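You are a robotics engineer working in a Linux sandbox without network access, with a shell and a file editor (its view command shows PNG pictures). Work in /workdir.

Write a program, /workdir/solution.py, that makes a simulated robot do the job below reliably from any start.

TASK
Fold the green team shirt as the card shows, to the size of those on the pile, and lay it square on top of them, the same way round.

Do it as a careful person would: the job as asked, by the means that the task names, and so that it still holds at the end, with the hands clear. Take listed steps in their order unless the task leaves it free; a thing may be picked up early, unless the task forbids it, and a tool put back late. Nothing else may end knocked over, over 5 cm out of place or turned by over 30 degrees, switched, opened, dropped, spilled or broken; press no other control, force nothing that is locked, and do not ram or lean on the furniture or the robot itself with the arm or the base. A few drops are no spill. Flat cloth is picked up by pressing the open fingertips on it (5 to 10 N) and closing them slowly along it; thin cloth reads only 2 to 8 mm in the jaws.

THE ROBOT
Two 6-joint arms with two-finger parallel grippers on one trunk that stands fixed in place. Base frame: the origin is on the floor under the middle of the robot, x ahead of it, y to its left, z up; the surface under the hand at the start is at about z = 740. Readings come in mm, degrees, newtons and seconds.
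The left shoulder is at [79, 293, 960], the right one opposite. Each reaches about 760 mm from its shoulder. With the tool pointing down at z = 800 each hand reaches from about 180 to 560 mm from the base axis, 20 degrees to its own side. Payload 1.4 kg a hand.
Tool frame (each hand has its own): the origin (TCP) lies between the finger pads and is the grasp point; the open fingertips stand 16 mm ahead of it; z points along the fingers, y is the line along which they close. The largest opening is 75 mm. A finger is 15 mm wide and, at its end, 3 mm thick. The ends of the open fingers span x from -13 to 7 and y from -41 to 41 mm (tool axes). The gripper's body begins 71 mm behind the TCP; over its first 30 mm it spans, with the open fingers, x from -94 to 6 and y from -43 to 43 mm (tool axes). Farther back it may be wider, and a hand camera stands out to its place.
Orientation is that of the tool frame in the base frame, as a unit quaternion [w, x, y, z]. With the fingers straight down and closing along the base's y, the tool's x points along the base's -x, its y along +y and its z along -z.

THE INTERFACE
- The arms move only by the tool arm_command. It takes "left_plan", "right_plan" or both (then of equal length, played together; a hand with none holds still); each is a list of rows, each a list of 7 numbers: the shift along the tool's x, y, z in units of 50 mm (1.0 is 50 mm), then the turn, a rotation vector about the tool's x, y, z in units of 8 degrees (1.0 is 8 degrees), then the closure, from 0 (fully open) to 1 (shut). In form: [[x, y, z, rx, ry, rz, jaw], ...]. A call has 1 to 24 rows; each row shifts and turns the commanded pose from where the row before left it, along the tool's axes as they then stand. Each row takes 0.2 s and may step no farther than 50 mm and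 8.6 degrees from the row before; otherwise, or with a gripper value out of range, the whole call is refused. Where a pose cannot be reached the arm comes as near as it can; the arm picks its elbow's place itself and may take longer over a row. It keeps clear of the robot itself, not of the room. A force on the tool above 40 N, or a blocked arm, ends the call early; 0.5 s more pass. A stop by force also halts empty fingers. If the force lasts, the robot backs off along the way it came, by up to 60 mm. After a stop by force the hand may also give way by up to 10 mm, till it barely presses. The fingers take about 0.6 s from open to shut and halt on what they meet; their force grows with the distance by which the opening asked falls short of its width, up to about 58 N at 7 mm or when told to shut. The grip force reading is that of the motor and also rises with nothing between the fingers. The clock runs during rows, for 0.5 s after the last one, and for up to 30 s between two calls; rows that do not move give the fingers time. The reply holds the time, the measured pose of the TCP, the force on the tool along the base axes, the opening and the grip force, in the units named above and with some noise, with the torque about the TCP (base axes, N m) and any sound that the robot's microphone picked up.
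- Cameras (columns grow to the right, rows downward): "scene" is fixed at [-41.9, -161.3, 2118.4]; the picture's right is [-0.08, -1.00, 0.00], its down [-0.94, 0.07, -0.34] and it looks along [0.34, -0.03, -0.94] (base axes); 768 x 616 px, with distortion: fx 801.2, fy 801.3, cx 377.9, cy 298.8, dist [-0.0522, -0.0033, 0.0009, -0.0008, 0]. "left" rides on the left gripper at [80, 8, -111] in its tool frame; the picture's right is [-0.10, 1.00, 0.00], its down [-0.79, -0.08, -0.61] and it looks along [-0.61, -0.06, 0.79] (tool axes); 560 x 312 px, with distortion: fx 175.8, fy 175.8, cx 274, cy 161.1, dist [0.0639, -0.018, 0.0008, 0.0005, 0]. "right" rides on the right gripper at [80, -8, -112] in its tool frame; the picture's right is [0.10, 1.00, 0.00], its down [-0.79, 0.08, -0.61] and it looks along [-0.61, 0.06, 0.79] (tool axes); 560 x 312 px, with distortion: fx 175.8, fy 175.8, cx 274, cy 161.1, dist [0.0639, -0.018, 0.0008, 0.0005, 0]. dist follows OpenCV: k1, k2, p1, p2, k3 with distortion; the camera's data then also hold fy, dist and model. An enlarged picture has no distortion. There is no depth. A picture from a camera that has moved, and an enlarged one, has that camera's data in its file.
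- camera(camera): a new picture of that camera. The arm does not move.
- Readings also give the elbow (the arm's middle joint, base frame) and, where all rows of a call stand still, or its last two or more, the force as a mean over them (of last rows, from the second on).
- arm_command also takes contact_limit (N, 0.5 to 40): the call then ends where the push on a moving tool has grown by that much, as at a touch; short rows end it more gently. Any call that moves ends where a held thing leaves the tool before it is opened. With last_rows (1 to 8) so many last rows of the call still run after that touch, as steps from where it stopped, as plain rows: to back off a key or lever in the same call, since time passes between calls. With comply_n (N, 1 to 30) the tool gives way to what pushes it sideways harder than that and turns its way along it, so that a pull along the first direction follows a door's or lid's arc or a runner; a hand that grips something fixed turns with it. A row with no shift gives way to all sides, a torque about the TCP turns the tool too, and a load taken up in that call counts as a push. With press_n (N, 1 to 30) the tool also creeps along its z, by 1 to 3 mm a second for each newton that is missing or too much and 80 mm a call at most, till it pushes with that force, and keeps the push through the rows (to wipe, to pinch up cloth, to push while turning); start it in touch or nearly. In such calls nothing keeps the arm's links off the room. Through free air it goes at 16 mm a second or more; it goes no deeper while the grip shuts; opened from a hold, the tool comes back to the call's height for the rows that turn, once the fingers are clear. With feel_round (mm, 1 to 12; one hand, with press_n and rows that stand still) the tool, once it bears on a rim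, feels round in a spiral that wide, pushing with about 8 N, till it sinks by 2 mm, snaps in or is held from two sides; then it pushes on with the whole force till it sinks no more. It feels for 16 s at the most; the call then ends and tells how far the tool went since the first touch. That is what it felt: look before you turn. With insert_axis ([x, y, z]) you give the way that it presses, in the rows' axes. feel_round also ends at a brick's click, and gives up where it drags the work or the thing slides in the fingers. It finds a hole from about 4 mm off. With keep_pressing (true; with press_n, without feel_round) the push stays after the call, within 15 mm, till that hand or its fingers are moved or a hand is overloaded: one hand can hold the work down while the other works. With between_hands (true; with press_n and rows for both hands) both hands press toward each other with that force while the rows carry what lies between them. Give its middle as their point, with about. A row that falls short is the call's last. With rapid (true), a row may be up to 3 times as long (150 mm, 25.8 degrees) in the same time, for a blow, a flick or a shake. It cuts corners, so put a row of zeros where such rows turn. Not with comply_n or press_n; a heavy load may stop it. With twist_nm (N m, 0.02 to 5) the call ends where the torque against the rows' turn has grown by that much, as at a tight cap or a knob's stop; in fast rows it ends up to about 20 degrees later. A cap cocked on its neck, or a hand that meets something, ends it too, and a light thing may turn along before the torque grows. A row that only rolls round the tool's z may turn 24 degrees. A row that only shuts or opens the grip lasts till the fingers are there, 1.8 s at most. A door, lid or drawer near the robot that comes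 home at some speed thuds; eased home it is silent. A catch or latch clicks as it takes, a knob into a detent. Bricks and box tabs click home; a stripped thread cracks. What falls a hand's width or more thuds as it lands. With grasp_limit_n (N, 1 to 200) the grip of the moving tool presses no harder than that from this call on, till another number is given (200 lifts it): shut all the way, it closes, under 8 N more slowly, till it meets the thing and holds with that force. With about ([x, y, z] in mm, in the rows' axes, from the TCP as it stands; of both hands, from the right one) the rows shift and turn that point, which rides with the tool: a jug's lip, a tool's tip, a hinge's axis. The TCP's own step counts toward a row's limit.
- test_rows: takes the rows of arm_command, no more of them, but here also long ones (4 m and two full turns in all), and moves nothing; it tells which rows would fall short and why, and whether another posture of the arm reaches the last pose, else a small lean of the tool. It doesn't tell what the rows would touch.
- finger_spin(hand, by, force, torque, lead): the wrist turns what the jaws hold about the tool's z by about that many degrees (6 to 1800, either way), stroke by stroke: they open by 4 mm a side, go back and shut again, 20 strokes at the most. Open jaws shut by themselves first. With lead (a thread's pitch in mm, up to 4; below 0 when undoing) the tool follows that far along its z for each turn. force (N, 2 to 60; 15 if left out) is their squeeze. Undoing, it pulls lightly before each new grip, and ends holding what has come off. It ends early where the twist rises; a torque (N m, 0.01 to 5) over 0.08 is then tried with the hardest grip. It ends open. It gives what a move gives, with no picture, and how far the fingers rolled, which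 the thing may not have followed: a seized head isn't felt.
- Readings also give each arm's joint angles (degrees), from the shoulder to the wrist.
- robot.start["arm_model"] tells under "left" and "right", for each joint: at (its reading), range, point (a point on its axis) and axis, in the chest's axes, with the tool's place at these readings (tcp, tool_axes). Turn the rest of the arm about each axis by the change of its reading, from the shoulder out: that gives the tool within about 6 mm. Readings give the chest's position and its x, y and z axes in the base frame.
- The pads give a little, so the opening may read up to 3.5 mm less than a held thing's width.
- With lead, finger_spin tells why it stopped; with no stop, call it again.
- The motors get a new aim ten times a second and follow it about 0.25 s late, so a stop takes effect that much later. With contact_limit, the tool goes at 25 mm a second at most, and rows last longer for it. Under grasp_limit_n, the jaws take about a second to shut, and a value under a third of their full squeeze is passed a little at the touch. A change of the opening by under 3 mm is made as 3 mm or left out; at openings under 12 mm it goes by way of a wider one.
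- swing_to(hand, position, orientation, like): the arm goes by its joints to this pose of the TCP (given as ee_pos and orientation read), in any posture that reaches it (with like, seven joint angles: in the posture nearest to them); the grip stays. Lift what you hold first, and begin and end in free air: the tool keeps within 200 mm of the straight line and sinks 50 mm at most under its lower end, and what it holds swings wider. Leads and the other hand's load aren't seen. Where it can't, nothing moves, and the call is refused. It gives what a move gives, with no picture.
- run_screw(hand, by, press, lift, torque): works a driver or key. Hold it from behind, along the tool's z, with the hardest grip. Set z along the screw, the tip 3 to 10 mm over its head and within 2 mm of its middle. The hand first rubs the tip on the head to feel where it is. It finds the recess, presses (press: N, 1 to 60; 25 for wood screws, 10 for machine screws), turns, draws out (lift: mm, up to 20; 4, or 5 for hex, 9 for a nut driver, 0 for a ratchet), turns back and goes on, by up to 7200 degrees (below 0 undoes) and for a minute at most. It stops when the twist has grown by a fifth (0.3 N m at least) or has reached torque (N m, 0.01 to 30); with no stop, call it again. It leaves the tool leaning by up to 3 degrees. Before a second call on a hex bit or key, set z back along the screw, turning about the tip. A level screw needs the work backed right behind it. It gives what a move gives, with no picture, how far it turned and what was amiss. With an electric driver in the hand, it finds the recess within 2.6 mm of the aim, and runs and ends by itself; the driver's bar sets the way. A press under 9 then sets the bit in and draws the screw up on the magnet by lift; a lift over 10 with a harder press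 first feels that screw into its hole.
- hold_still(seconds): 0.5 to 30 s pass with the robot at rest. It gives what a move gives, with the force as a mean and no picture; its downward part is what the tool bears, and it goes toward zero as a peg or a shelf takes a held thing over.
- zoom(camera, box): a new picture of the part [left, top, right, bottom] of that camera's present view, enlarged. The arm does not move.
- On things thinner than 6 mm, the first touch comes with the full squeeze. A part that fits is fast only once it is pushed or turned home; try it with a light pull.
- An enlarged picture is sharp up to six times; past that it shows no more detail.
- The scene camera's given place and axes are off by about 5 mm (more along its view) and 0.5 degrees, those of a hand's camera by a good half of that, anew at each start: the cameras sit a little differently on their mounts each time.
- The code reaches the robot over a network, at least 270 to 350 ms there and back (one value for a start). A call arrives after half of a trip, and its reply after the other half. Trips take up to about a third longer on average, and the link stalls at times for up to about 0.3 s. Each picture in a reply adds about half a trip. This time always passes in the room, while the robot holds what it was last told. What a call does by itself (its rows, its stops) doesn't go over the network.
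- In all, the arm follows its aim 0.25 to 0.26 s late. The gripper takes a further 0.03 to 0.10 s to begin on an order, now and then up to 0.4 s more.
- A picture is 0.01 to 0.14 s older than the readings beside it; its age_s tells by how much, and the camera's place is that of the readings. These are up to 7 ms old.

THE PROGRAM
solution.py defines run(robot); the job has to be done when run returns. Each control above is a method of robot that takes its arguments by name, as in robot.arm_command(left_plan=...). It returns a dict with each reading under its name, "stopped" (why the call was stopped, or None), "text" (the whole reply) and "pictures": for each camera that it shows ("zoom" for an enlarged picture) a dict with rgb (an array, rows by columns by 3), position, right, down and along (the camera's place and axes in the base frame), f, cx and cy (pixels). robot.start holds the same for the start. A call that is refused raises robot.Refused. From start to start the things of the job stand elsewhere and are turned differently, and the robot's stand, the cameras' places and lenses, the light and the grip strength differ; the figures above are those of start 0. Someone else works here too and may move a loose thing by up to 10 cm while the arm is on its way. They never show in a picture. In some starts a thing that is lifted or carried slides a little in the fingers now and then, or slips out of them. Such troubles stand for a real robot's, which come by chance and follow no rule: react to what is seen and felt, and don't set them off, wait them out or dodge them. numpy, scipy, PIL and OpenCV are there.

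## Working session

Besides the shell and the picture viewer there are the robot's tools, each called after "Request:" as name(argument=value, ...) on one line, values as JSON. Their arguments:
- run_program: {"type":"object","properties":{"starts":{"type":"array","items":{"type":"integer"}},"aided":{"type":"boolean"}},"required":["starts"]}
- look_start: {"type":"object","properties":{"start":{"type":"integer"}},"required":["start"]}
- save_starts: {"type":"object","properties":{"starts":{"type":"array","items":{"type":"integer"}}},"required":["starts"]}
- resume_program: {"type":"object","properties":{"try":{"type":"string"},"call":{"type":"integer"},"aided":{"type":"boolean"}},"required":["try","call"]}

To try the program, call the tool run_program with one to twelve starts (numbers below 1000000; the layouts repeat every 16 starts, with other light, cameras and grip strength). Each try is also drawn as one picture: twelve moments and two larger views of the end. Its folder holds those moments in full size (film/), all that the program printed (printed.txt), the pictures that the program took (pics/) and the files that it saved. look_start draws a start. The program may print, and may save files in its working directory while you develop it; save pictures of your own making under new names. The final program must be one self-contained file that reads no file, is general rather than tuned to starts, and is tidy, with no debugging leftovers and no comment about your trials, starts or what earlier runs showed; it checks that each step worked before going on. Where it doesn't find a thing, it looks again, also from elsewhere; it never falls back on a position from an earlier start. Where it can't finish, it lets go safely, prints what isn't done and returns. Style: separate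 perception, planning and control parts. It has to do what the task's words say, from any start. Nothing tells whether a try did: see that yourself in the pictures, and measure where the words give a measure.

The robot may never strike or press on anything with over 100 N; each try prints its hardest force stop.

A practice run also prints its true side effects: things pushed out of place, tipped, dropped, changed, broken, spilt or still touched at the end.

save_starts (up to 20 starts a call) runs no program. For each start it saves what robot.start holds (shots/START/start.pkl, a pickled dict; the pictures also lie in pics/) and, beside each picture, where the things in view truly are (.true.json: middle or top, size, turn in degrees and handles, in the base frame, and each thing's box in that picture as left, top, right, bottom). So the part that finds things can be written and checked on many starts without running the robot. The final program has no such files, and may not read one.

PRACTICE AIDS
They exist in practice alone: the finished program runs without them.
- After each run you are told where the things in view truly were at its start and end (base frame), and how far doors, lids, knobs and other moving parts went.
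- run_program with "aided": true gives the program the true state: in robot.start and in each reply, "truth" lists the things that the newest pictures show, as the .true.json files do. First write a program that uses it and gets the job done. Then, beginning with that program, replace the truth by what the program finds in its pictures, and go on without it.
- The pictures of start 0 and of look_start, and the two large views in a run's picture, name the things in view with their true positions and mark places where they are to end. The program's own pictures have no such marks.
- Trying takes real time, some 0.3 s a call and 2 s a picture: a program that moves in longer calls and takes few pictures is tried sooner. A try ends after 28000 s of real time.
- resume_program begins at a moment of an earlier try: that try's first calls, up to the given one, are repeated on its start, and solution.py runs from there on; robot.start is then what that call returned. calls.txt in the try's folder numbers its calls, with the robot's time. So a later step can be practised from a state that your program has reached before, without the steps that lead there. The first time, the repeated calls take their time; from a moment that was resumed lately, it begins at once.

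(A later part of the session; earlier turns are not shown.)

View /tmp/a.png

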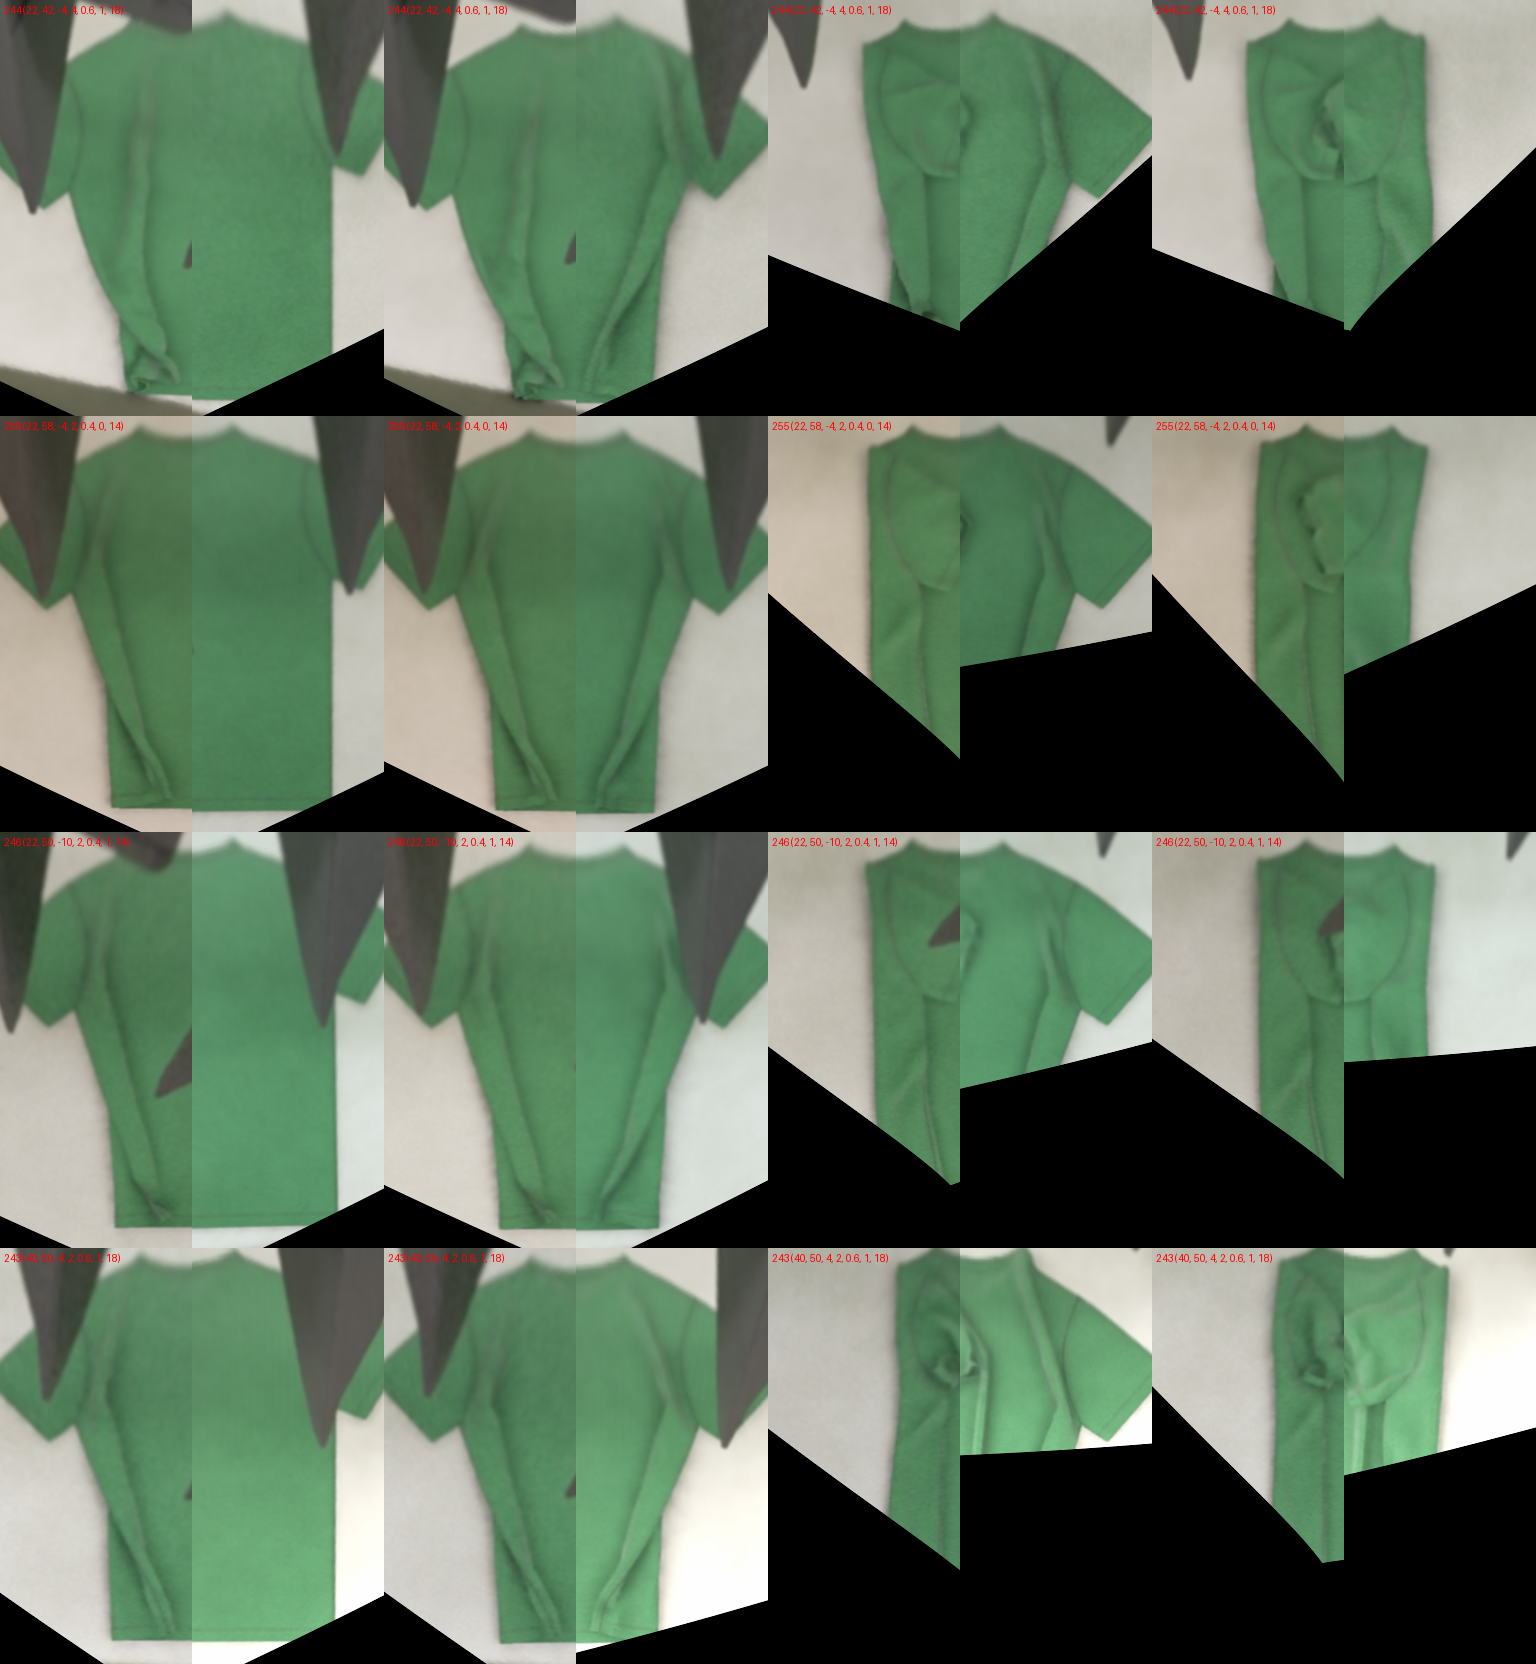

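```bash
cd /workdir; wc -l src/*.py dev/*.py; cat src/a_geometry.py; cat dev/tune.py dev/hooks.py dev/x2.py dev/build.sh
```

```text
   204 src/a_geometry.py
   380 src/b_perception.py
   356 src/c_planning.py
   123 src/d_control.py
   314 src/e_job.py
    48 dev/cal.py
    34 dev/cal2.py
    12 dev/crop.py
    45 dev/e1.py
    74 dev/e2.py
    42 dev/e3.py
    84 dev/e4.py
    43 dev/e5.py
   115 dev/e6.py
     5 dev/ed.py
    22 dev/fin.py
    48 dev/fitcol.py
    32 dev/fitcol2.py
    84 dev/hooks.py
    14 dev/lay_feas.py
   134 dev/lib0.py
   131 dev/lib1.py
    15 dev/mock.py
    14 dev/mont.py
     6 dev/pf.py
     9 dev/probe_parse.py
    29 dev/replay.py
     5 dev/sheet.py
    41 dev/sim.py
    19 dev/snap.py
    24 dev/t_cal.py
    15 dev/t_feas.py
    15 dev/t_feas2.py
    13 dev/t_logo.py
    15 dev/t_logo0.py
    12 dev/t_logo1.py
    15 dev/t_pk.py
     6 dev/tab.py
    14 dev/trace.py
     3 dev/tune.py
    14 dev/tv.py
    20 dev/util.py
    16 dev/x1.py
     5 dev/x2.py
    13 dev/zs.py
    10 dev/zz.py
  2692 total
"""Fold the green team shirt as the card shows and lay it on the pile.

The hands first look at the spread shirt from several sides; its outline tells
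where it lies and how far each arm's readings are off. Then the sides go in,
the hem goes up to the collar, the packet is turned round on the table, taken
along its fold by the long edges of the fingers, and laid face up on the pile.

Units are mm, degrees and newtons. A garment's own axes are u (towards the
collar) and v (to the left of that).
"""
from collections import namedtuple
from contextlib import contextmanager

import cv2
import numpy as np
from scipy.spatial.transform import Rotation

# ---------------------------------------------------------------- geometry

TABLE = 740.0
UP = np.array([0.0, 0.0, 1.0])
SIDE = {"left": 1, "right": -1}
OTHER = {"left": "right", "right": "left"}


class GiveUp(Exception):
    """The job cannot go on; the message says why."""


def dot(a, b):
    return (a * b).sum(-1)


def norm(a):
    return np.linalg.norm(a, axis=-1)


def wrap(angle):
    return (angle + 180) % 360 - 180


def heading(yaw):
    a = np.radians(yaw)
    return np.stack([np.cos(a), np.sin(a), 0 * a], -1)


def bearing(vector):
    return np.degrees(np.arctan2(vector[..., 1], vector[..., 0]))


def stacked(*columns):
    return np.stack(np.broadcast_arrays(*columns), -1).astype(float)


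def turned(degrees):
    return Rotation.from_rotvec(np.radians(degrees)).as_matrix()


def turn_between(a, b):
    return np.degrees(Rotation.from_matrix(a.T @ b).as_rotvec())


class Frame:
    """Level axes: u along the given yaw, v to its left, z up from the origin."""

    def __init__(self, origin, yaw, height=TABLE):
        self.origin = np.array([origin[0], origin[1], height], float)
        self.yaw = float(wrap(yaw))
        self.u, self.v = heading(self.yaw), heading(self.yaw + 90)

    def at(self, u, v, z=0.0):
        return self.origin + stacked(u, v, z) @ np.array([self.u, self.v, UP])

    def uv(self, points):
        offset = np.asarray(points, float)[..., :2] - self.origin[:2]
        return offset @ np.array([self.u[:2], self.v[:2]]).T

    def moved(self, u=0.0, v=0.0, turn=0.0):
        return Frame(self.at(u, v), self.yaw + turn, self.origin[2])

    def __str__(self):
        return "x %.0f, y %.0f, turned %.1f" % (*self.origin[:2], self.yaw)


# -------------------------------------------------------------- kinematics

BASE = {hand: np.array([60.0, 300.0 * s, 960.0]) for hand, s in SIDE.items()}
SHOULDER, UPPER_ARM, FOREARM, WRIST = 20.0, 264.0, 252.2, 74.0
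ELBOW_BEND = 0.2402
TOOL = np.array([44.0, 0.0, 166.6])       # the TCP from the wrist, tool axes
STIFFNESS = np.array([80.0, 80.0, 80.0, 10.0, 10.0, 10.0]) * 1000   # N mm/rad
PLATFORM = np.array([[-300.0, -470.0, 788.0], [167.0, 470.0, 862.0]])
HULL = np.array([                         # spheres round the hand: x, y, z, r
    [82, 0, -113, 34], [-85, 35, -85, 17], [-85, -35, -85, 17],
    [0, 35, -80, 17], [0, -35, -80, 17], [-44, 35, -85, 17],
    [-44, -35, -85, 17], [0, 25, 5, 8], [0, -25, 5, 8], [-44, 0, -160, 42],
], float)


def orient(angles):
    """Tool axes for (yaw, lean, roll); at zero the fingers point down.

    The fingers close across the yaw. Lean swings them forward along it, and
    roll swings them to its left.
    """
    angles = np.asarray(angles, float)
    euler = (angles[..., [0, 2, 1]] * [1, 1, -1]).reshape(-1, 3)
    axes = Rotation.from_euler("ZXY", euler, degrees=True).as_matrix()
    return (axes * [-1, 1, -1]).reshape(angles.shape[:-1] + (3, 3))


def inverse(hand, position, axes):
    """Joint angles for a tool pose, and the room left before full stretch."""
    x, z = axes[..., 0], axes[..., 2]
    wrist = position - axes @ TOOL - BASE[hand]
    swing = bearing(wrist)
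    out, across = heading(swing), heading(swing + 90)
    pitch = np.arctan2(dot(z, out), z[..., 2]) % (2 * np.pi)
    link = np.sin(pitch)[..., None] * out + np.cos(pitch)[..., None] * UP
    reach = wrist - WRIST * link - SHOULDER * out
    a, b = UPPER_ARM, FOREARM
    d = np.clip(norm(reach), 30, a + b - 0.1)
    shoulder = (np.arctan2(dot(reach, out), reach[..., 2])
                - np.arccos((a * a + d * d - b * b) / (2 * a * d)))
    elbow = np.pi + ELBOW_BEND - np.arccos((a * a + b * b - d * d) / (2 * a * b))
    unrolled = np.cross(across, link)
    sway = np.arcsin(np.clip(dot(z, across), -1, 1))
    spin = np.arctan2(dot(x, np.cross(z, unrolled)), dot(x, unrolled))
    rest = np.degrees([shoulder, elbow, pitch - shoulder - elbow, sway, spin])
    return np.stack([swing, *rest], -1), a + b - norm(reach)


def forward(hand, joints):
    """The tool's position and axes at these joint angles."""
    out, across = heading(joints[..., 0]), heading(joints[..., 0] + 90)
    q = np.moveaxis(np.radians(joints), -1, 0)[..., None]

    def along(pitch):
        return np.sin(pitch) * out + np.cos(pitch) * UP

    link = along(q[1] + q[2] + q[3])
    wrist = (BASE[hand] + SHOULDER * out + UPPER_ARM * along(q[1])
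             + FOREARM * along(q[1] + q[2] - ELBOW_BEND) + WRIST * link)
    z = np.cos(q[4]) * link + np.sin(q[4]) * across
    unrolled = along(q[1] + q[2] + q[3] + np.pi / 2)
    x = np.cos(q[5]) * unrolled + np.sin(q[5]) * np.cross(z, unrolled)
    axes = np.stack([x, np.cross(z, x), z], -1)
    return wrist + axes @ TOOL, axes


def box_distance(points, box):
    d = np.maximum(box[0] - points, points - box[1])
    return norm(np.maximum(d, 0)) + np.minimum(d.max(-1), 0)


class Arm:
    """One arm, with the errors of its readings and of its camera's place.

    error holds six joint offsets, a shift of the base and one of the camera.
    """

    spread = np.array([1, 1.5, 1.5, 3, 3, 3, 8, 8, 6, 2.5, 2.5, 2.5], float)

    def __init__(self, hand):
        self.hand = hand
        self.error = np.zeros(12)

    def pose(self, joints, error=None):
        """Where the tool truly is when the motors read these angles."""
        error = self.error if error is None else error
        position, axes = forward(self.hand, joints + error[:6])
        return position + error[6:9], axes

    def joints(self, position, axes):
        """The motor angles that truly bring the tool to this pose."""
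        joints, _ = inverse(self.hand, position - self.error[6:9], axes)
        return joints - self.error[:6]

    def margin(self, position, axes):
        """How far a pose keeps from the joints' ends and the robot's body."""
        q, slack = inverse(self.hand, position - self.error[6:9], axes)
        q = q - self.error[:6]
        position, axes = forward(self.hand, q)
        spheres = position[..., None, :] + np.swapaxes(axes @ HULL[:, :3].T, -1, -2)
        radius = HULL[:, 3]
        out, pitch = heading(q[..., 0]), np.radians(q[..., 1:2])
        upper = (np.sin(pitch) * out + np.cos(pitch) * UP)[..., None, :]
        offset = spheres - (BASE[self.hand] + SHOULDER * out)[..., None, :]
        offset -= np.clip(dot(offset, upper), 0, UPPER_ARM)[..., None] * upper
        foot = spheres - BASE[self.hand]
        foot[..., 2] = np.maximum(foot[..., 2], 0)
        return np.min([
            slack / 1.5, (q[..., 2] - 14) / 2, 175 - q[..., 2], 88 - abs(q[..., 3]),
            88 - abs(q[..., 4]), 118 - abs(q[..., 5]),
            (box_distance(spheres, PLATFORM) - radius).min(-1),
            (norm(offset) - 48 - radius).min(-1),
            (norm(foot) - 50 - radius).min(-1)], 0)

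    def pressing(self, joints, point, force):
        """The aim at which the soft joints press a tool point down that hard."""
        position, axes = forward(self.hand, joints + np.eye(7, 6) * 0.1)
        height = (position + axes @ point)[:, 2]
        lever = (height[:6] - height[6]) / np.radians(0.1)
        return joints - np.degrees(force * lever / STIFFNESS)
from types import SimpleNamespace
TUNE=SimpleNamespace(du=4,sv=-4,rise=.4,cu=28,cv=40,dip=2,crise=.7,taut=10,inset=25,hforce=5,aside=0,force=6,H=270,uend=453,hsweep=30,hz1=32,spinforce=6,
  bite=36,cforce=6,ltaut=6,stop=17,z1=24,ex=1.6,tip=15,sweep=25,inforce=16,outforce=18,outz=8,blades=1)
import os,re,time,builtins,pickle,traceback,json
np.set_printoptions(precision=1,suppress=True,linewidth=220)
_m=re.search(r'start(\d+)',os.getcwd()); START=int(_m.group(1)) if _m else int(os.environ.get('START',0))
def log(*a):
    with open('log.txt','a') as f: builtins.print(*a,file=f)
T0=time.time(); D=SimpleNamespace(n=0,truth=None,pile=None,job=None,pics=[],npic=0,stack={})
def angles_of(R):
    e=Rotation.from_matrix(R*[-1,1,-1]).as_euler('ZXY',degrees=True); return np.round([e[0],-e[2],e[1]],1)
def true_frame(t):
    o=np.array(t['own_corners'])[:,:2]; o=(o[0]+o[1])/2; return Frame(o,bearing(np.array(t['neck'][:2])-o))
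def local(F,t,key='own_corners'):
    return str([[*np.round(F.uv(p)).astype(int).tolist(),int(p[2]-F.origin[2])] for p in t[key]+[t['neck']]]).replace(' ','')+' top %d'%(t['top_z']-F.origin[2])
class Proxy:
    def __init__(s,r): s.r=r; s.start=r.start; s.Refused=getattr(r,'Refused',Exception); s.note(r.start)
    def note(s,r):
        for t in r.get('truth') or []:
            if t['name']=='green team shirt': D.truth=t
            if 'folded' in t['name'] and t['centre'][2]>785: D.pile=Frame(t['centre'],t['yaw']+90,802)
            if 'folded' in t['name']: D.stack[int((t['centre'][2]-740)//21)]=(*map(int,t['centre']),int(t['yaw']+90))
    def arm_command(s,**k):
        r=s.r.arm_command(**k); D.n+=1
        if r['stopped'] or 'short' in r['text']: log('   STOP',r['stopped'],[l for l in r['text'].split('\n') if 'short' in l])
        return r
    def camera(s,**k):
        r=s.r.camera(**k); D.n+=1; s.note(r); D.pics.append((D.n,k['camera'])); return r
    def zoom(s,**k):
        r=s.r.zoom(**k); D.n+=1; s.note(r); return r
    def test_rows(s,**k):
        r=s.r.test_rows(**k); D.n+=1; log('   test',r['text'][:170].replace('\n',' ')); return r
_play=Body.play
def play(s,paths):
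    try: _play(s,paths)
    finally:
        for h in paths:
            c,m,r=s.aim(h),s.pose(h),s.state
            log(f"  c{D.n} t={r['time']} rt={time.time()-T0:.0f} {h} n={len(paths[h])} room={room(s.arms[h],paths[h]):.0f} at={m.position.round()} {angles_of(m.axes).round()} err={m.position-c.position} F={r[h+'_ft_force']} op={r[h+'_opening']}")
Body.play=play
def show(x):
    if isinstance(x,Fit): return f'{x.frame} size {x.size} doubt {x.doubt:.1f} support {x.support}'
    if isinstance(x,Frame): return str(x)+' z %.0f'%x.origin[2]
    return str(x)[:80]
def trace(name):
    f=getattr(Job,name)
    def g(s,*a,**k):
        n0=D.n; t0=time.process_time(); r=f(s,*a,**k); log(f'{name} c{n0}-{D.n} cpu {time.process_time()-t0:.1f} ->',show(r))
        if name in ('find_pile','check_pile'): log('    pile',s.pile and show(s.pile),'| true',D.pile,D.stack)
        if D.truth and isinstance(r,(Fit,Frame)):
            F=r.frame if isinstance(r,Fit) else r
            if name in('find_laid',): log('    print at',s.pile.uv(F.origin),round(wrap(F.yaw-s.pile.yaw),1),'true',local(D.pile,D.truth,'corners'),local(D.pile,D.truth),D.stack)
            else: log('    true own',local(F,D.truth),'corners',local(F,D.truth,'corners'))
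        if name=='survey':
            log('    errors',*[c.error for c in s.body.cameras.values()])
        pickle.dump(dict(n=D.n,aims={h:tuple(v) for h,v in s.body.aims.items()},errors={h:c.error for h,c in s.body.cameras.items()},
            mounts={h:(s.body.cameras[h].offset,s.body.cameras[h].axes) for h in SIDE},pile=s.pile and (s.pile.origin,s.pile.yaw)),open('state.pkl','wb'))
        return r
    setattr(Job,name,g)
for _n in 'survey find_pile find_spread flip find_strip take_edge stroke find_packet check_pile find_laid'.split():
    if hasattr(Job,_n): trace(_n)
_fit=fit_outline
def fit_outline(views,frame,*a,**k):
    r=_fit(views,frame,*a,**k); log('   fit',len(views),'views; from',frame,'->',show(r)); return r
_mis=mismatch
def mismatch(views,*a,**k):
    r=_mis(views,*a,**k)
    if len(views)>1 or r[0]>8: log('   mismatch',len(views),np.round(r))
    return r
_run=run
def run(robot):
    try: _run(Proxy(robot))
    except Exception: log(traceback.format_exc()); builtins.print(traceback.format_exc()[-400:])

def _snap(job,name,F,point,half,*cams):
    pic=job.body.robot.start['pictures']['scene']; o=np.array(pic['position']); l=(point-o)@picture_axes(pic); c=l[:2]/l[2]; c=c*(1+pic['dist'][0]*(c@c))*pic['f']+[pic['cx'],pic['cy']]; h=half*pic['f']/l[2]
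    H,W=pic['rgb'].shape[:2]; c=np.clip(c,h+1,[W-h-1,H-h-1])
    for cam in cams: job.body.look(cam)
    job.body.robot.zoom(camera='scene',box=[int(c[0]-h),int(c[1]-h),int(c[0]+h),int(c[1]+h)])
    log('  snap',name,'c%d'%D.n,*(['own',local(F,D.truth),'corners',local(F,D.truth,'corners')] if D.truth else []))
D.snap=_snap
def _note(fit):
    if D.truth: log('    true own',local(fit.frame,D.truth))
D.note=_note
_drag=plan_drag
def plan_drag(arm,a,b,*r):
    p=_drag(arm,a,b,*r); log('   drag',a,'->',b,'room',round(p.room),'angles',angles_of(p.path[0].axes),'at',a.uv(touching(p.path[0],p.touch))); return p
KEYS='cu cv sv dip rise blades outforce'.split()
PLAN={0:(22,35,-4,2,.4,1,18),1:(22,50,4,2,.4,1,18),2:(40,42,-4,0,.4,1,18),3:(40,50,4,2,.6,1,18),
4:(22,42,-4,4,.6,1,18),5:(40,35,4,2,.4,1,18),6:(22,50,-10,2,.4,1,14),7:(40,58,-4,0,.6,1,14),
8:(22,42,4,4,.4,1,22),10:(40,42,-10,2,.4,0,22),11:(40,50,-4,2,.4,1,18),15:(22,58,-4,2,.4,0,14)}
_v=PLAN.get(START%16,PLAN[4]); TUNE.__dict__.update(zip(KEYS,_v)); log('VARIANT',_v)
#!/bin/bash
cd /workdir; cat src/[a-e]_*.py dev/tune.py dev/hooks.py "$@" > solution.py; python -c "import ast;ast.parse(open('solution.py').read())"
```

```bash
cd /workdir; cat src/b_perception.py
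```

```text
# -------------------------------------------------------------- perception

HALF_SHIRT = [(0, 182), (294, 181), (281, 217), (378, 280), (418, 220),
              (452, 158), (486, 73), (498, 57), (486, 31), (481, 0)]
CUFF = np.array([359.0, 231.0])               # where a sleeve is pinched
RIM = TABLE + 4                               # the height of the spread shirt's rim
DISC_AREA = 520.0
MAP_CELL = 8.0
MAP_X, MAP_Y = np.meshgrid(np.arange(0, 1000, MAP_CELL),
                           np.arange(-900, 900, MAP_CELL), indexing="ij")


def mirrored(half):
    """A closed outline from its left half, given from hem to collar."""
    return np.array(list(half) + [(u, -v) for u, v in half[::-1] if v] + half[:1], float)


def spread_outline(_size=()):
    return mirrored(HALF_SHIRT)


def flank_outline(side, _size=()):
    """One side of the spread shirt, from the middle of the hem past the collar."""
    return np.r_[[(0, 0)], spread_outline()[:13]][::side] * [1, side]


def sleeve_outline(side, swing):
    """One sleeve and the collar; swing is the sleeve's shift (u, v) and its turn."""
    outline = spread_outline()[2:13]
    outline[:3] = Frame(CUFF + swing[:2], swing[2]).at(*(outline[:3] - CUFF).T)[:, :2]
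    outline[3] += 0.35 * np.asarray(swing[:2])
    return outline[::side] * [1, side]


def strip_outline(size):
    """The shirt with its sides in; size is its width at hem, waist and shoulders."""
    hem, waist, shoulder = np.divide(size, 2)
    top = np.interp(shoulder, [73, 158], [486, 452])
    return mirrored([(0, hem), (240, waist), (top, shoulder)] + HALF_SHIRT[6:])


def collar_outline(size):
    """The top end of that strip, which stays on the table as the hem rises."""
    outline = strip_outline(size)[1:-2]
    outline[[0, -1]] += 0.6 * (outline[[1, -2]] - outline[[0, -1]])
    return outline


def packet_outline(size):
    """The folded shirt about its middle; size is its length and width."""
    u, v = np.divide(size, 2)
    return mirrored([(-u, v - 10), (10 - u, v), (u - 15, v), (u, v - 15)])


def sample(image, pixels):
    x, y = np.nan_to_num(pixels, nan=-9).astype(np.float32).reshape(-1, 2).T
    return cv2.remap(image, x[None], y[None], cv2.INTER_LINEAR).reshape(pixels.shape[:-1])


class SceneCamera:
    """The fixed camera; error is a shift and a turn of its given place."""

    spread = np.array([6, 6, 8, 0.5, 0.5, 0.5], float)

    def __init__(self):
        self.error = np.zeros(6)

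    def stance(self, position, axes):
        return position, axes

    def place(self, stance, error):
        return stance[0] + error[:3], turned(error[3:]) @ stance[1]


class HandCamera:
    """A camera on a gripper; it shares the errors of its arm."""

    spread = Arm.spread

    def __init__(self, arm, tool, picture):
        self.arm, self.error = arm, arm.error
        self.offset = tool[1].T @ (np.asarray(picture["position"]) - tool[0])
        self.axes = tool[1].T @ picture_axes(picture)

    def stance(self, position, axes):
        tool = axes @ self.axes.T
        return inverse(self.arm.hand, position - tool @ self.offset, tool)[0]

    def place(self, stance, error):
        position, axes = self.arm.pose(stance, error)
        return position + axes @ (self.offset + error[9:]), axes @ self.axes


def picture_axes(picture):
    return np.column_stack([picture[k] for k in ("right", "down", "along")])


class View:
    """One picture: which pixels are cloth or table, and where the two meet."""

    def __init__(self, camera, picture):
        self.camera = camera
        self.stance = camera.stance(np.asarray(picture["position"], float),
                                    picture_axes(picture))
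        self.lens = np.array([[picture["f"], 0, picture["cx"]],
                              [0, picture.get("fy", picture["f"]), picture["cy"]],
                              [0, 0, 1]], float)
        self.dist = np.array(picture.get("dist", np.zeros(5)), float)
        self.rgb = cv2.GaussianBlur(picture["rgb"].astype(np.float32), (0, 0), 0.7)
        red, green, blue = cv2.split(self.rgb)
        self.greenness = (green - (red + blue) / 2) / (red + green + blue + 10)
        self.pale = np.minimum(np.minimum(red, green), blue)
        self.cloth = (self.greenness > 0.11) & (green > 1.15 * red)
        self.table = (self.greenness < 0.045) & (self.pale > max(0.6 * np.percentile(self.pale, 90), 70))
        self.rim, self.beyond_rim = self._find_rim()

    def _find_rim(self):
        """Rays to the cloth's rim against the table, and to a pixel outside."""
        mask = self.cloth.astype(np.uint8)
        contours = cv2.findContours(mask, cv2.RETR_LIST, cv2.CHAIN_APPROX_NONE)[0]
        contours = [c[::3, 0] for c in contours if len(c) > 60]
        if not contours:
            return np.zeros((0, 3)), np.zeros((0, 3))
        pixels = np.concatenate(contours).astype(np.float32)
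        soft = cv2.GaussianBlur(mask.astype(np.float32), (0, 0), 1.5)
        normal = -stacked(*[sample(cv2.Sobel(soft, -1, *d), pixels) for d in ((1, 0), (0, 1))])
        normal /= norm(normal)[:, None] + 1e-9
        inside, outside, farther = (sample(self.pale, pixels + k * normal) for k in (-3, 4, 12))
        bright = np.maximum(1.8 * inside + 15, 75)
        lit, shaded = outside > bright, (farther > bright) & (outside > inside)
        keep = (lit | shaded) & (sample(self.greenness, pixels + 4 * normal) < 0.05)
        profile = stacked(*[sample(self.pale, pixels + k * normal)
                            for k in np.arange(-2, 3.1, 0.5)])
        share = np.clip((profile - inside[:, None]) / (outside - inside + 1e-6)[:, None], 0, 1)
        pixels = (pixels + normal * np.where(lit, 3.25 - 0.5 * share.sum(1), 0.5)[:, None])[keep]
        return self.rays(pixels), self.rays(pixels + normal[keep])

    def rays(self, pixels):
        if len(pixels) == 0:
            return np.zeros((0, 3))
        flat = cv2.undistortPoints(np.asarray(pixels, float)[:, None], self.lens, self.dist)
        return stacked(*flat[:, 0].T, 1)

    def place(self, error=None):
        return self.camera.place(self.stance, self.camera.error if error is None else error)

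    def land(self, rays, height, error=None):
        """Where these rays meet a level plane."""
        origin, axes = self.place(error)
        way = rays @ axes.T
        return origin + way * ((height - origin[2]) / np.minimum(way[:, 2:], -1e-3))

    def pixels(self, points):
        origin, axes = self.place()
        local = (points - origin) @ axes
        flat = local[..., :2] / np.where(local[..., 2:] > 1, local[..., 2:], np.nan)
        r2 = dot(flat, flat)
        r2 = np.where(r2 < 3.6, r2, np.nan)
        flat = flat * (1 + self.dist[0] * r2 + self.dist[1] * r2 ** 2)[..., None]
        return flat * np.diag(self.lens)[:2] + self.lens[:2, 2]

    def hide(self, corners):
        """Leave out whatever shows within the solid that has these corners."""
        corners = np.asarray(corners, float)
        between = np.linspace(corners[:, None], corners[None], 9).reshape(-1, 3)
        pixels = self.pixels(between)
        pixels = pixels[np.isfinite(pixels).all(1)]
        if len(pixels) < 3:
            return
        mask = np.zeros(self.cloth.shape, np.uint8)
        cv2.fillConvexPoly(mask, cv2.convexHull(pixels.astype(np.int32)), 1)
        self.cloth, self.table = self.cloth & (mask == 0), self.table & (mask == 0)
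        if len(self.rim):
            origin, axes = self.place()
            keep = sample(mask, self.pixels(origin + 100 * self.rim @ axes.T)) == 0
            self.rim, self.beyond_rim = self.rim[keep], self.beyond_rim[keep]

    def from_above(self, image, points):
        x, y = cv2.split(np.nan_to_num(self.pixels(points), nan=-9).astype(np.float32))
        return cv2.remap(image, x, y, cv2.INTER_LINEAR)


def cloth_map(views, height):
    """A map of the table: 1 where cloth shows, -1 where the bare top does."""
    grid = stacked(MAP_X, MAP_Y, height)
    votes = [view.from_above(view.cloth.astype(np.float32) - view.table, grid) for view in views]
    return np.clip(np.sum(votes, 0), -1, 1)


def search(seen, outline, yaws, near, radius):
    """The place near a point at which an outline best matches the map.

    Returns its frame and a score, which is 1 for a full and perfect view.
    """
    half = int(norm(outline).max() / MAP_CELL) + 5
    allowed = np.hypot(MAP_X - near[0], MAP_Y - near[1]) <= radius
    best = (None, -np.inf)
    for yaw in yaws:
        corners = Frame((0, 0), yaw).at(*outline.T)[:, [1, 0]] / MAP_CELL + half
        inside = np.zeros((2 * half + 1,) * 2, np.uint8)
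        cv2.fillPoly(inside, [np.round(corners * 16).astype(np.int32)], 1, shift=4)
        band = cv2.dilate(inside, np.ones((7, 7), np.uint8)) - inside
        kernel = (inside / inside.sum() - band / band.sum()).astype(np.float32) / 2
        score = cv2.filter2D(seen, -1, kernel, borderType=cv2.BORDER_CONSTANT)
        cell = np.unravel_index(np.where(allowed, score, -9).argmax(), score.shape)
        if score[cell] > best[1]:
            best = Frame((MAP_X[cell], MAP_Y[cell]), yaw), float(score[cell])
    return best


def outline_sides(outline):
    """The start, the span and the outward normal of each side."""
    span = np.diff(outline, axis=0)
    return outline[:-1], span, stacked(-span[:, 1], span[:, 0]) / (norm(span)[:, None] + 1e-9)


def match_rim(view, frame, outline, height, gate, error=None):
    """Pair rim points with the outline's sides.

    Returns which points, their sides, their noise, and how far outside they
    seem because a thick edge, seen aslant, hides the table behind it.
    """
    points = frame.uv(view.land(view.rim, height, error))
    outward = frame.uv(view.land(view.beyond_rim, height, error)) - points
    start, span, normal = outline_sides(outline)
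    origin = view.place(error)[0]
    slant = (points - frame.uv(origin)) @ normal.T / (origin[2] - height)
    blur = (height - RIM) * np.maximum(slant, -0.3 * slant)
    bulge = (height - RIM) * (np.hypot(1, slant) - 1 + 0.5 * np.maximum(slant, 0))
    offset = points[:, None] - start - bulge[..., None] * normal
    share = np.clip(dot(offset, span) / (dot(span, span) + 1e-9), 0, 1)
    distance = norm(offset - share[..., None] * span)
    step = outward @ normal.T
    distance[step < 0.45 * norm(outward)[:, None]] = np.inf
    pairs = np.arange(len(points)), distance.argmin(1)
    pixel = step[pairs]
    index = np.flatnonzero((distance[pairs] < gate * np.clip(pixel, 1, 2.5)) & (pixel < 7))
    noise = norm(stacked(pixel, 1.5, blur[pairs]))
    return index, pairs[1][index], noise[index], bulge[pairs][index]


Fit = namedtuple("Fit", "frame size doubt support")


def fit_outline(views, frame, shape, size=(), leeway=(), height=RIM,
                gates=(20, 14, 9, 6, 4, 4), calibrate=False):
    """Lay an outline, shape(size), on the rims that the views show.

    leeway says how far each size may differ from the given one. With
    calibrate, the cameras' errors are found too. The result also holds the
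    doubt that is left about the least certain corner.
    """
    cameras = list(dict.fromkeys(v.camera for v in views)) if calibrate else []
    own = 3 + len(size)
    ends = np.cumsum([own] + [len(c.error) for c in cameras])
    slot = {c: slice(a, b) for c, a, b in zip(cameras, ends, ends[1:])}
    x = np.concatenate([frame.origin[:2], [frame.yaw], size] + [c.error for c in cameras])
    expected = np.concatenate([x[:own], np.zeros(len(x) - own)])
    spread = np.concatenate([[40, 40, 12], leeway] + [c.spread for c in cameras])

    def error(view, x):
        return x[slot[view.camera]] if calibrate else None

    def misfit(points, sides, x):
        start, _, normal = outline_sides(shape(x[3:own]))
        return dot(Frame(x, x[2]).uv(points) - start[sides], normal[sides])

    for gate in gates:
        stiffness = np.diag(spread ** -2.0)
        pull = (expected - x) / spread ** 2
        outline = shape(x[3:own])
        support = np.zeros(len(outline) - 1, int)
        for view in (v for v in views if len(v.rim)):
            index, sides, noise, bulge = match_rim(view, Frame(x, x[2]), outline, height, gate, error(view, x))
            if len(index) < 8:
                continue
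            support += np.bincount(sides, minlength=len(support))
            points = view.land(view.rim[index], height, error(view, x))
            now = misfit(points, sides, x)
            slope = np.zeros((len(index), len(x)))
            for k, nudged in enumerate(x + 0.01 * np.eye(len(x))):
                if k < own:
                    slope[:, k] = (misfit(points, sides, nudged) - now) / 0.01
                elif slot[view.camera].start <= k < slot[view.camera].stop:
                    moved = view.land(view.rim[index], height, error(view, nudged))
                    slope[:, k] = (misfit(moved, sides, x) - now) / 0.01
            now -= bulge
            weight = min(1, 30 / len(index)) / noise ** 2 / (1 + (now / noise / gate * 3) ** 2)
            stiffness += slope.T @ (slope * weight[:, None])
            pull -= slope.T @ (now * weight)
        x = x + np.linalg.solve(stiffness, pull)
    for camera in cameras:
        camera.error[:] = x[slot[camera]]
    corners = np.array([Frame(y, y[2]).at(*shape(y[3:own]).T).ravel() for y in x + 0.01 * np.eye(own + 1, len(x), -1)])
    slope = (corners[1:] - corners[0]).T / 0.01
    doubt = np.sqrt(dot(slope @ np.linalg.inv(stiffness)[:own, :own], slope).max())
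    return Fit(Frame(x, x[2]), x[3:own], doubt, support)


def see_print(view, height):
    """The chest prints in a view, taken to lie level at about this height.

    Each is a frame at the print's disc, with u pointing away from its line of
    text, and the size of a pixel there.
    """
    red, green, blue = cv2.split(view.rgb)
    yellow = (blue < 0.55 * green) & (red > 0.92 * green) & (red > 70)
    _, _, stats, middles = cv2.connectedComponentsWithStats(yellow.astype(np.uint8))
    found = []
    for area, middle in zip(stats[1:, cv2.CC_STAT_AREA], middles[1:]):
        disc, right, below = view.land(view.rays(middle + np.eye(3, 2, -1)), height)
        pixel = np.sqrt(norm(np.cross(right - disc, below - disc)))
        if area < 12 or not 0.45 < area * pixel ** 2 / DISC_AREA < 1.8:
            continue
        ring = disc + np.array([[16], [26]])[..., None] * heading(np.arange(0, 360, 10))
        if view.from_above(view.greenness, ring)[1].mean() < 0.1:
            continue
        white, ground = np.median(view.from_above(view.pale, ring), 1)
        yaws = np.arange(0, 360, 2.0)
        reach, along = np.arange(-54, -17, 2.0), np.r_[-56:-19:2, 20:57:2]
        grid = (disc + reach[:, None, None, None] * heading(yaws)[:, None]
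                + along[:, None] * heading(yaws + 90)[:, None])
        ink = view.from_above(view.pale, grid.reshape(len(reach), -1, 3))
        ink = ink.reshape(len(reach), len(yaws), 2, -1).mean(-1) - ground
        line = (ink[7:12].mean(0) - np.maximum(ink[:3].mean(0), ink[-3:].mean(0))).min(-1)
        if white < ground + 30 or line.max() < 0.12 * (white - ground):
            continue
        ink = np.maximum(ink[:, line.argmax()] - 0.3 * line.max(), 1e-3)
        right_end, left_end = reach @ ink / ink.sum(0)
        yaw = yaws[line.argmax()] + np.degrees((right_end - left_end) / 76)
        found.append((Frame(disc, yaw, height), pixel))
    return found


def locate_print(views, height, near, radius, doubt=15.0):
    """The frame of the print near a point, or None if no view shows one.

    Its height is found from the views too; doubt is how far from the given
    height it may be.
    """
    stiffness, pull = np.diag([0, 0, doubt ** -2.0]), UP * height / doubt ** 2
    facing = np.zeros(3)
    for view in views:
        for frame, pixel in see_print(view, height):
            if norm(frame.uv(near)) < radius:
                way = frame.origin - view.place()[0]
                weight = 1 / (1 + pixel ** 2 + (dot(way, way) / 250 ** 2))
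                across = weight * (np.eye(3) - np.outer(way, way) / dot(way, way))
                stiffness, pull = stiffness + across, pull + across @ frame.origin
                facing += weight * frame.u
    if not facing.any():
        return None
    disc = np.linalg.solve(stiffness, pull)
    return Frame(disc, bearing(facing), disc[2])


def covered(views, frame, corner, size):
    """The share of a patch of the table that the views show under cloth."""
    u, v = np.meshgrid(*np.linspace(corner, np.add(corner, size), 8).T)
    cloth, table = (sum(view.from_above(getattr(view, kind).astype(np.float32), frame.at(u, v, 3)).sum()
                        for view in views) for kind in ("cloth", "table"))
    return (cloth + 1) / (cloth + table + 2)


def mismatch(views, frame, outline, height, slack=12):
    """The areas in cm2 of bare table in an outline, and of cloth around it."""
    low = outline.min(0) - 90
    u, v = np.mgrid[low[0]:outline[:, 0].max() + 50:4, low[1]:outline[:, 1].max() + 90:4]
    inside = np.zeros(u.shape, np.uint8)
    cv2.fillPoly(inside, [np.round((outline - low)[:, ::-1] * 4).astype(np.int32)], 1, shift=4)
    brush = np.ones((slack // 2 + 1,) * 2, np.uint8)
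    grid = frame.at(u, v, height - frame.origin[2])
    cloth = sum(view.from_above(view.cloth.astype(np.float32), grid) for view in views)
    table = sum(view.from_above(view.table.astype(np.float32), grid) for view in views)
    missing = (cv2.erode(inside, brush) > 0) & (table > cloth + 0.5)
    extra = (cv2.dilate(inside, brush) == 0) & (cloth > 0.5) & (table < 0.5)
    _, labels = cv2.connectedComponents((extra | (cv2.dilate(inside, brush) > 0)).astype(np.uint8))
    return 0.16 * missing.sum(), 0.16 * (extra & (labels == labels[inside > 0][0])).sum()
```

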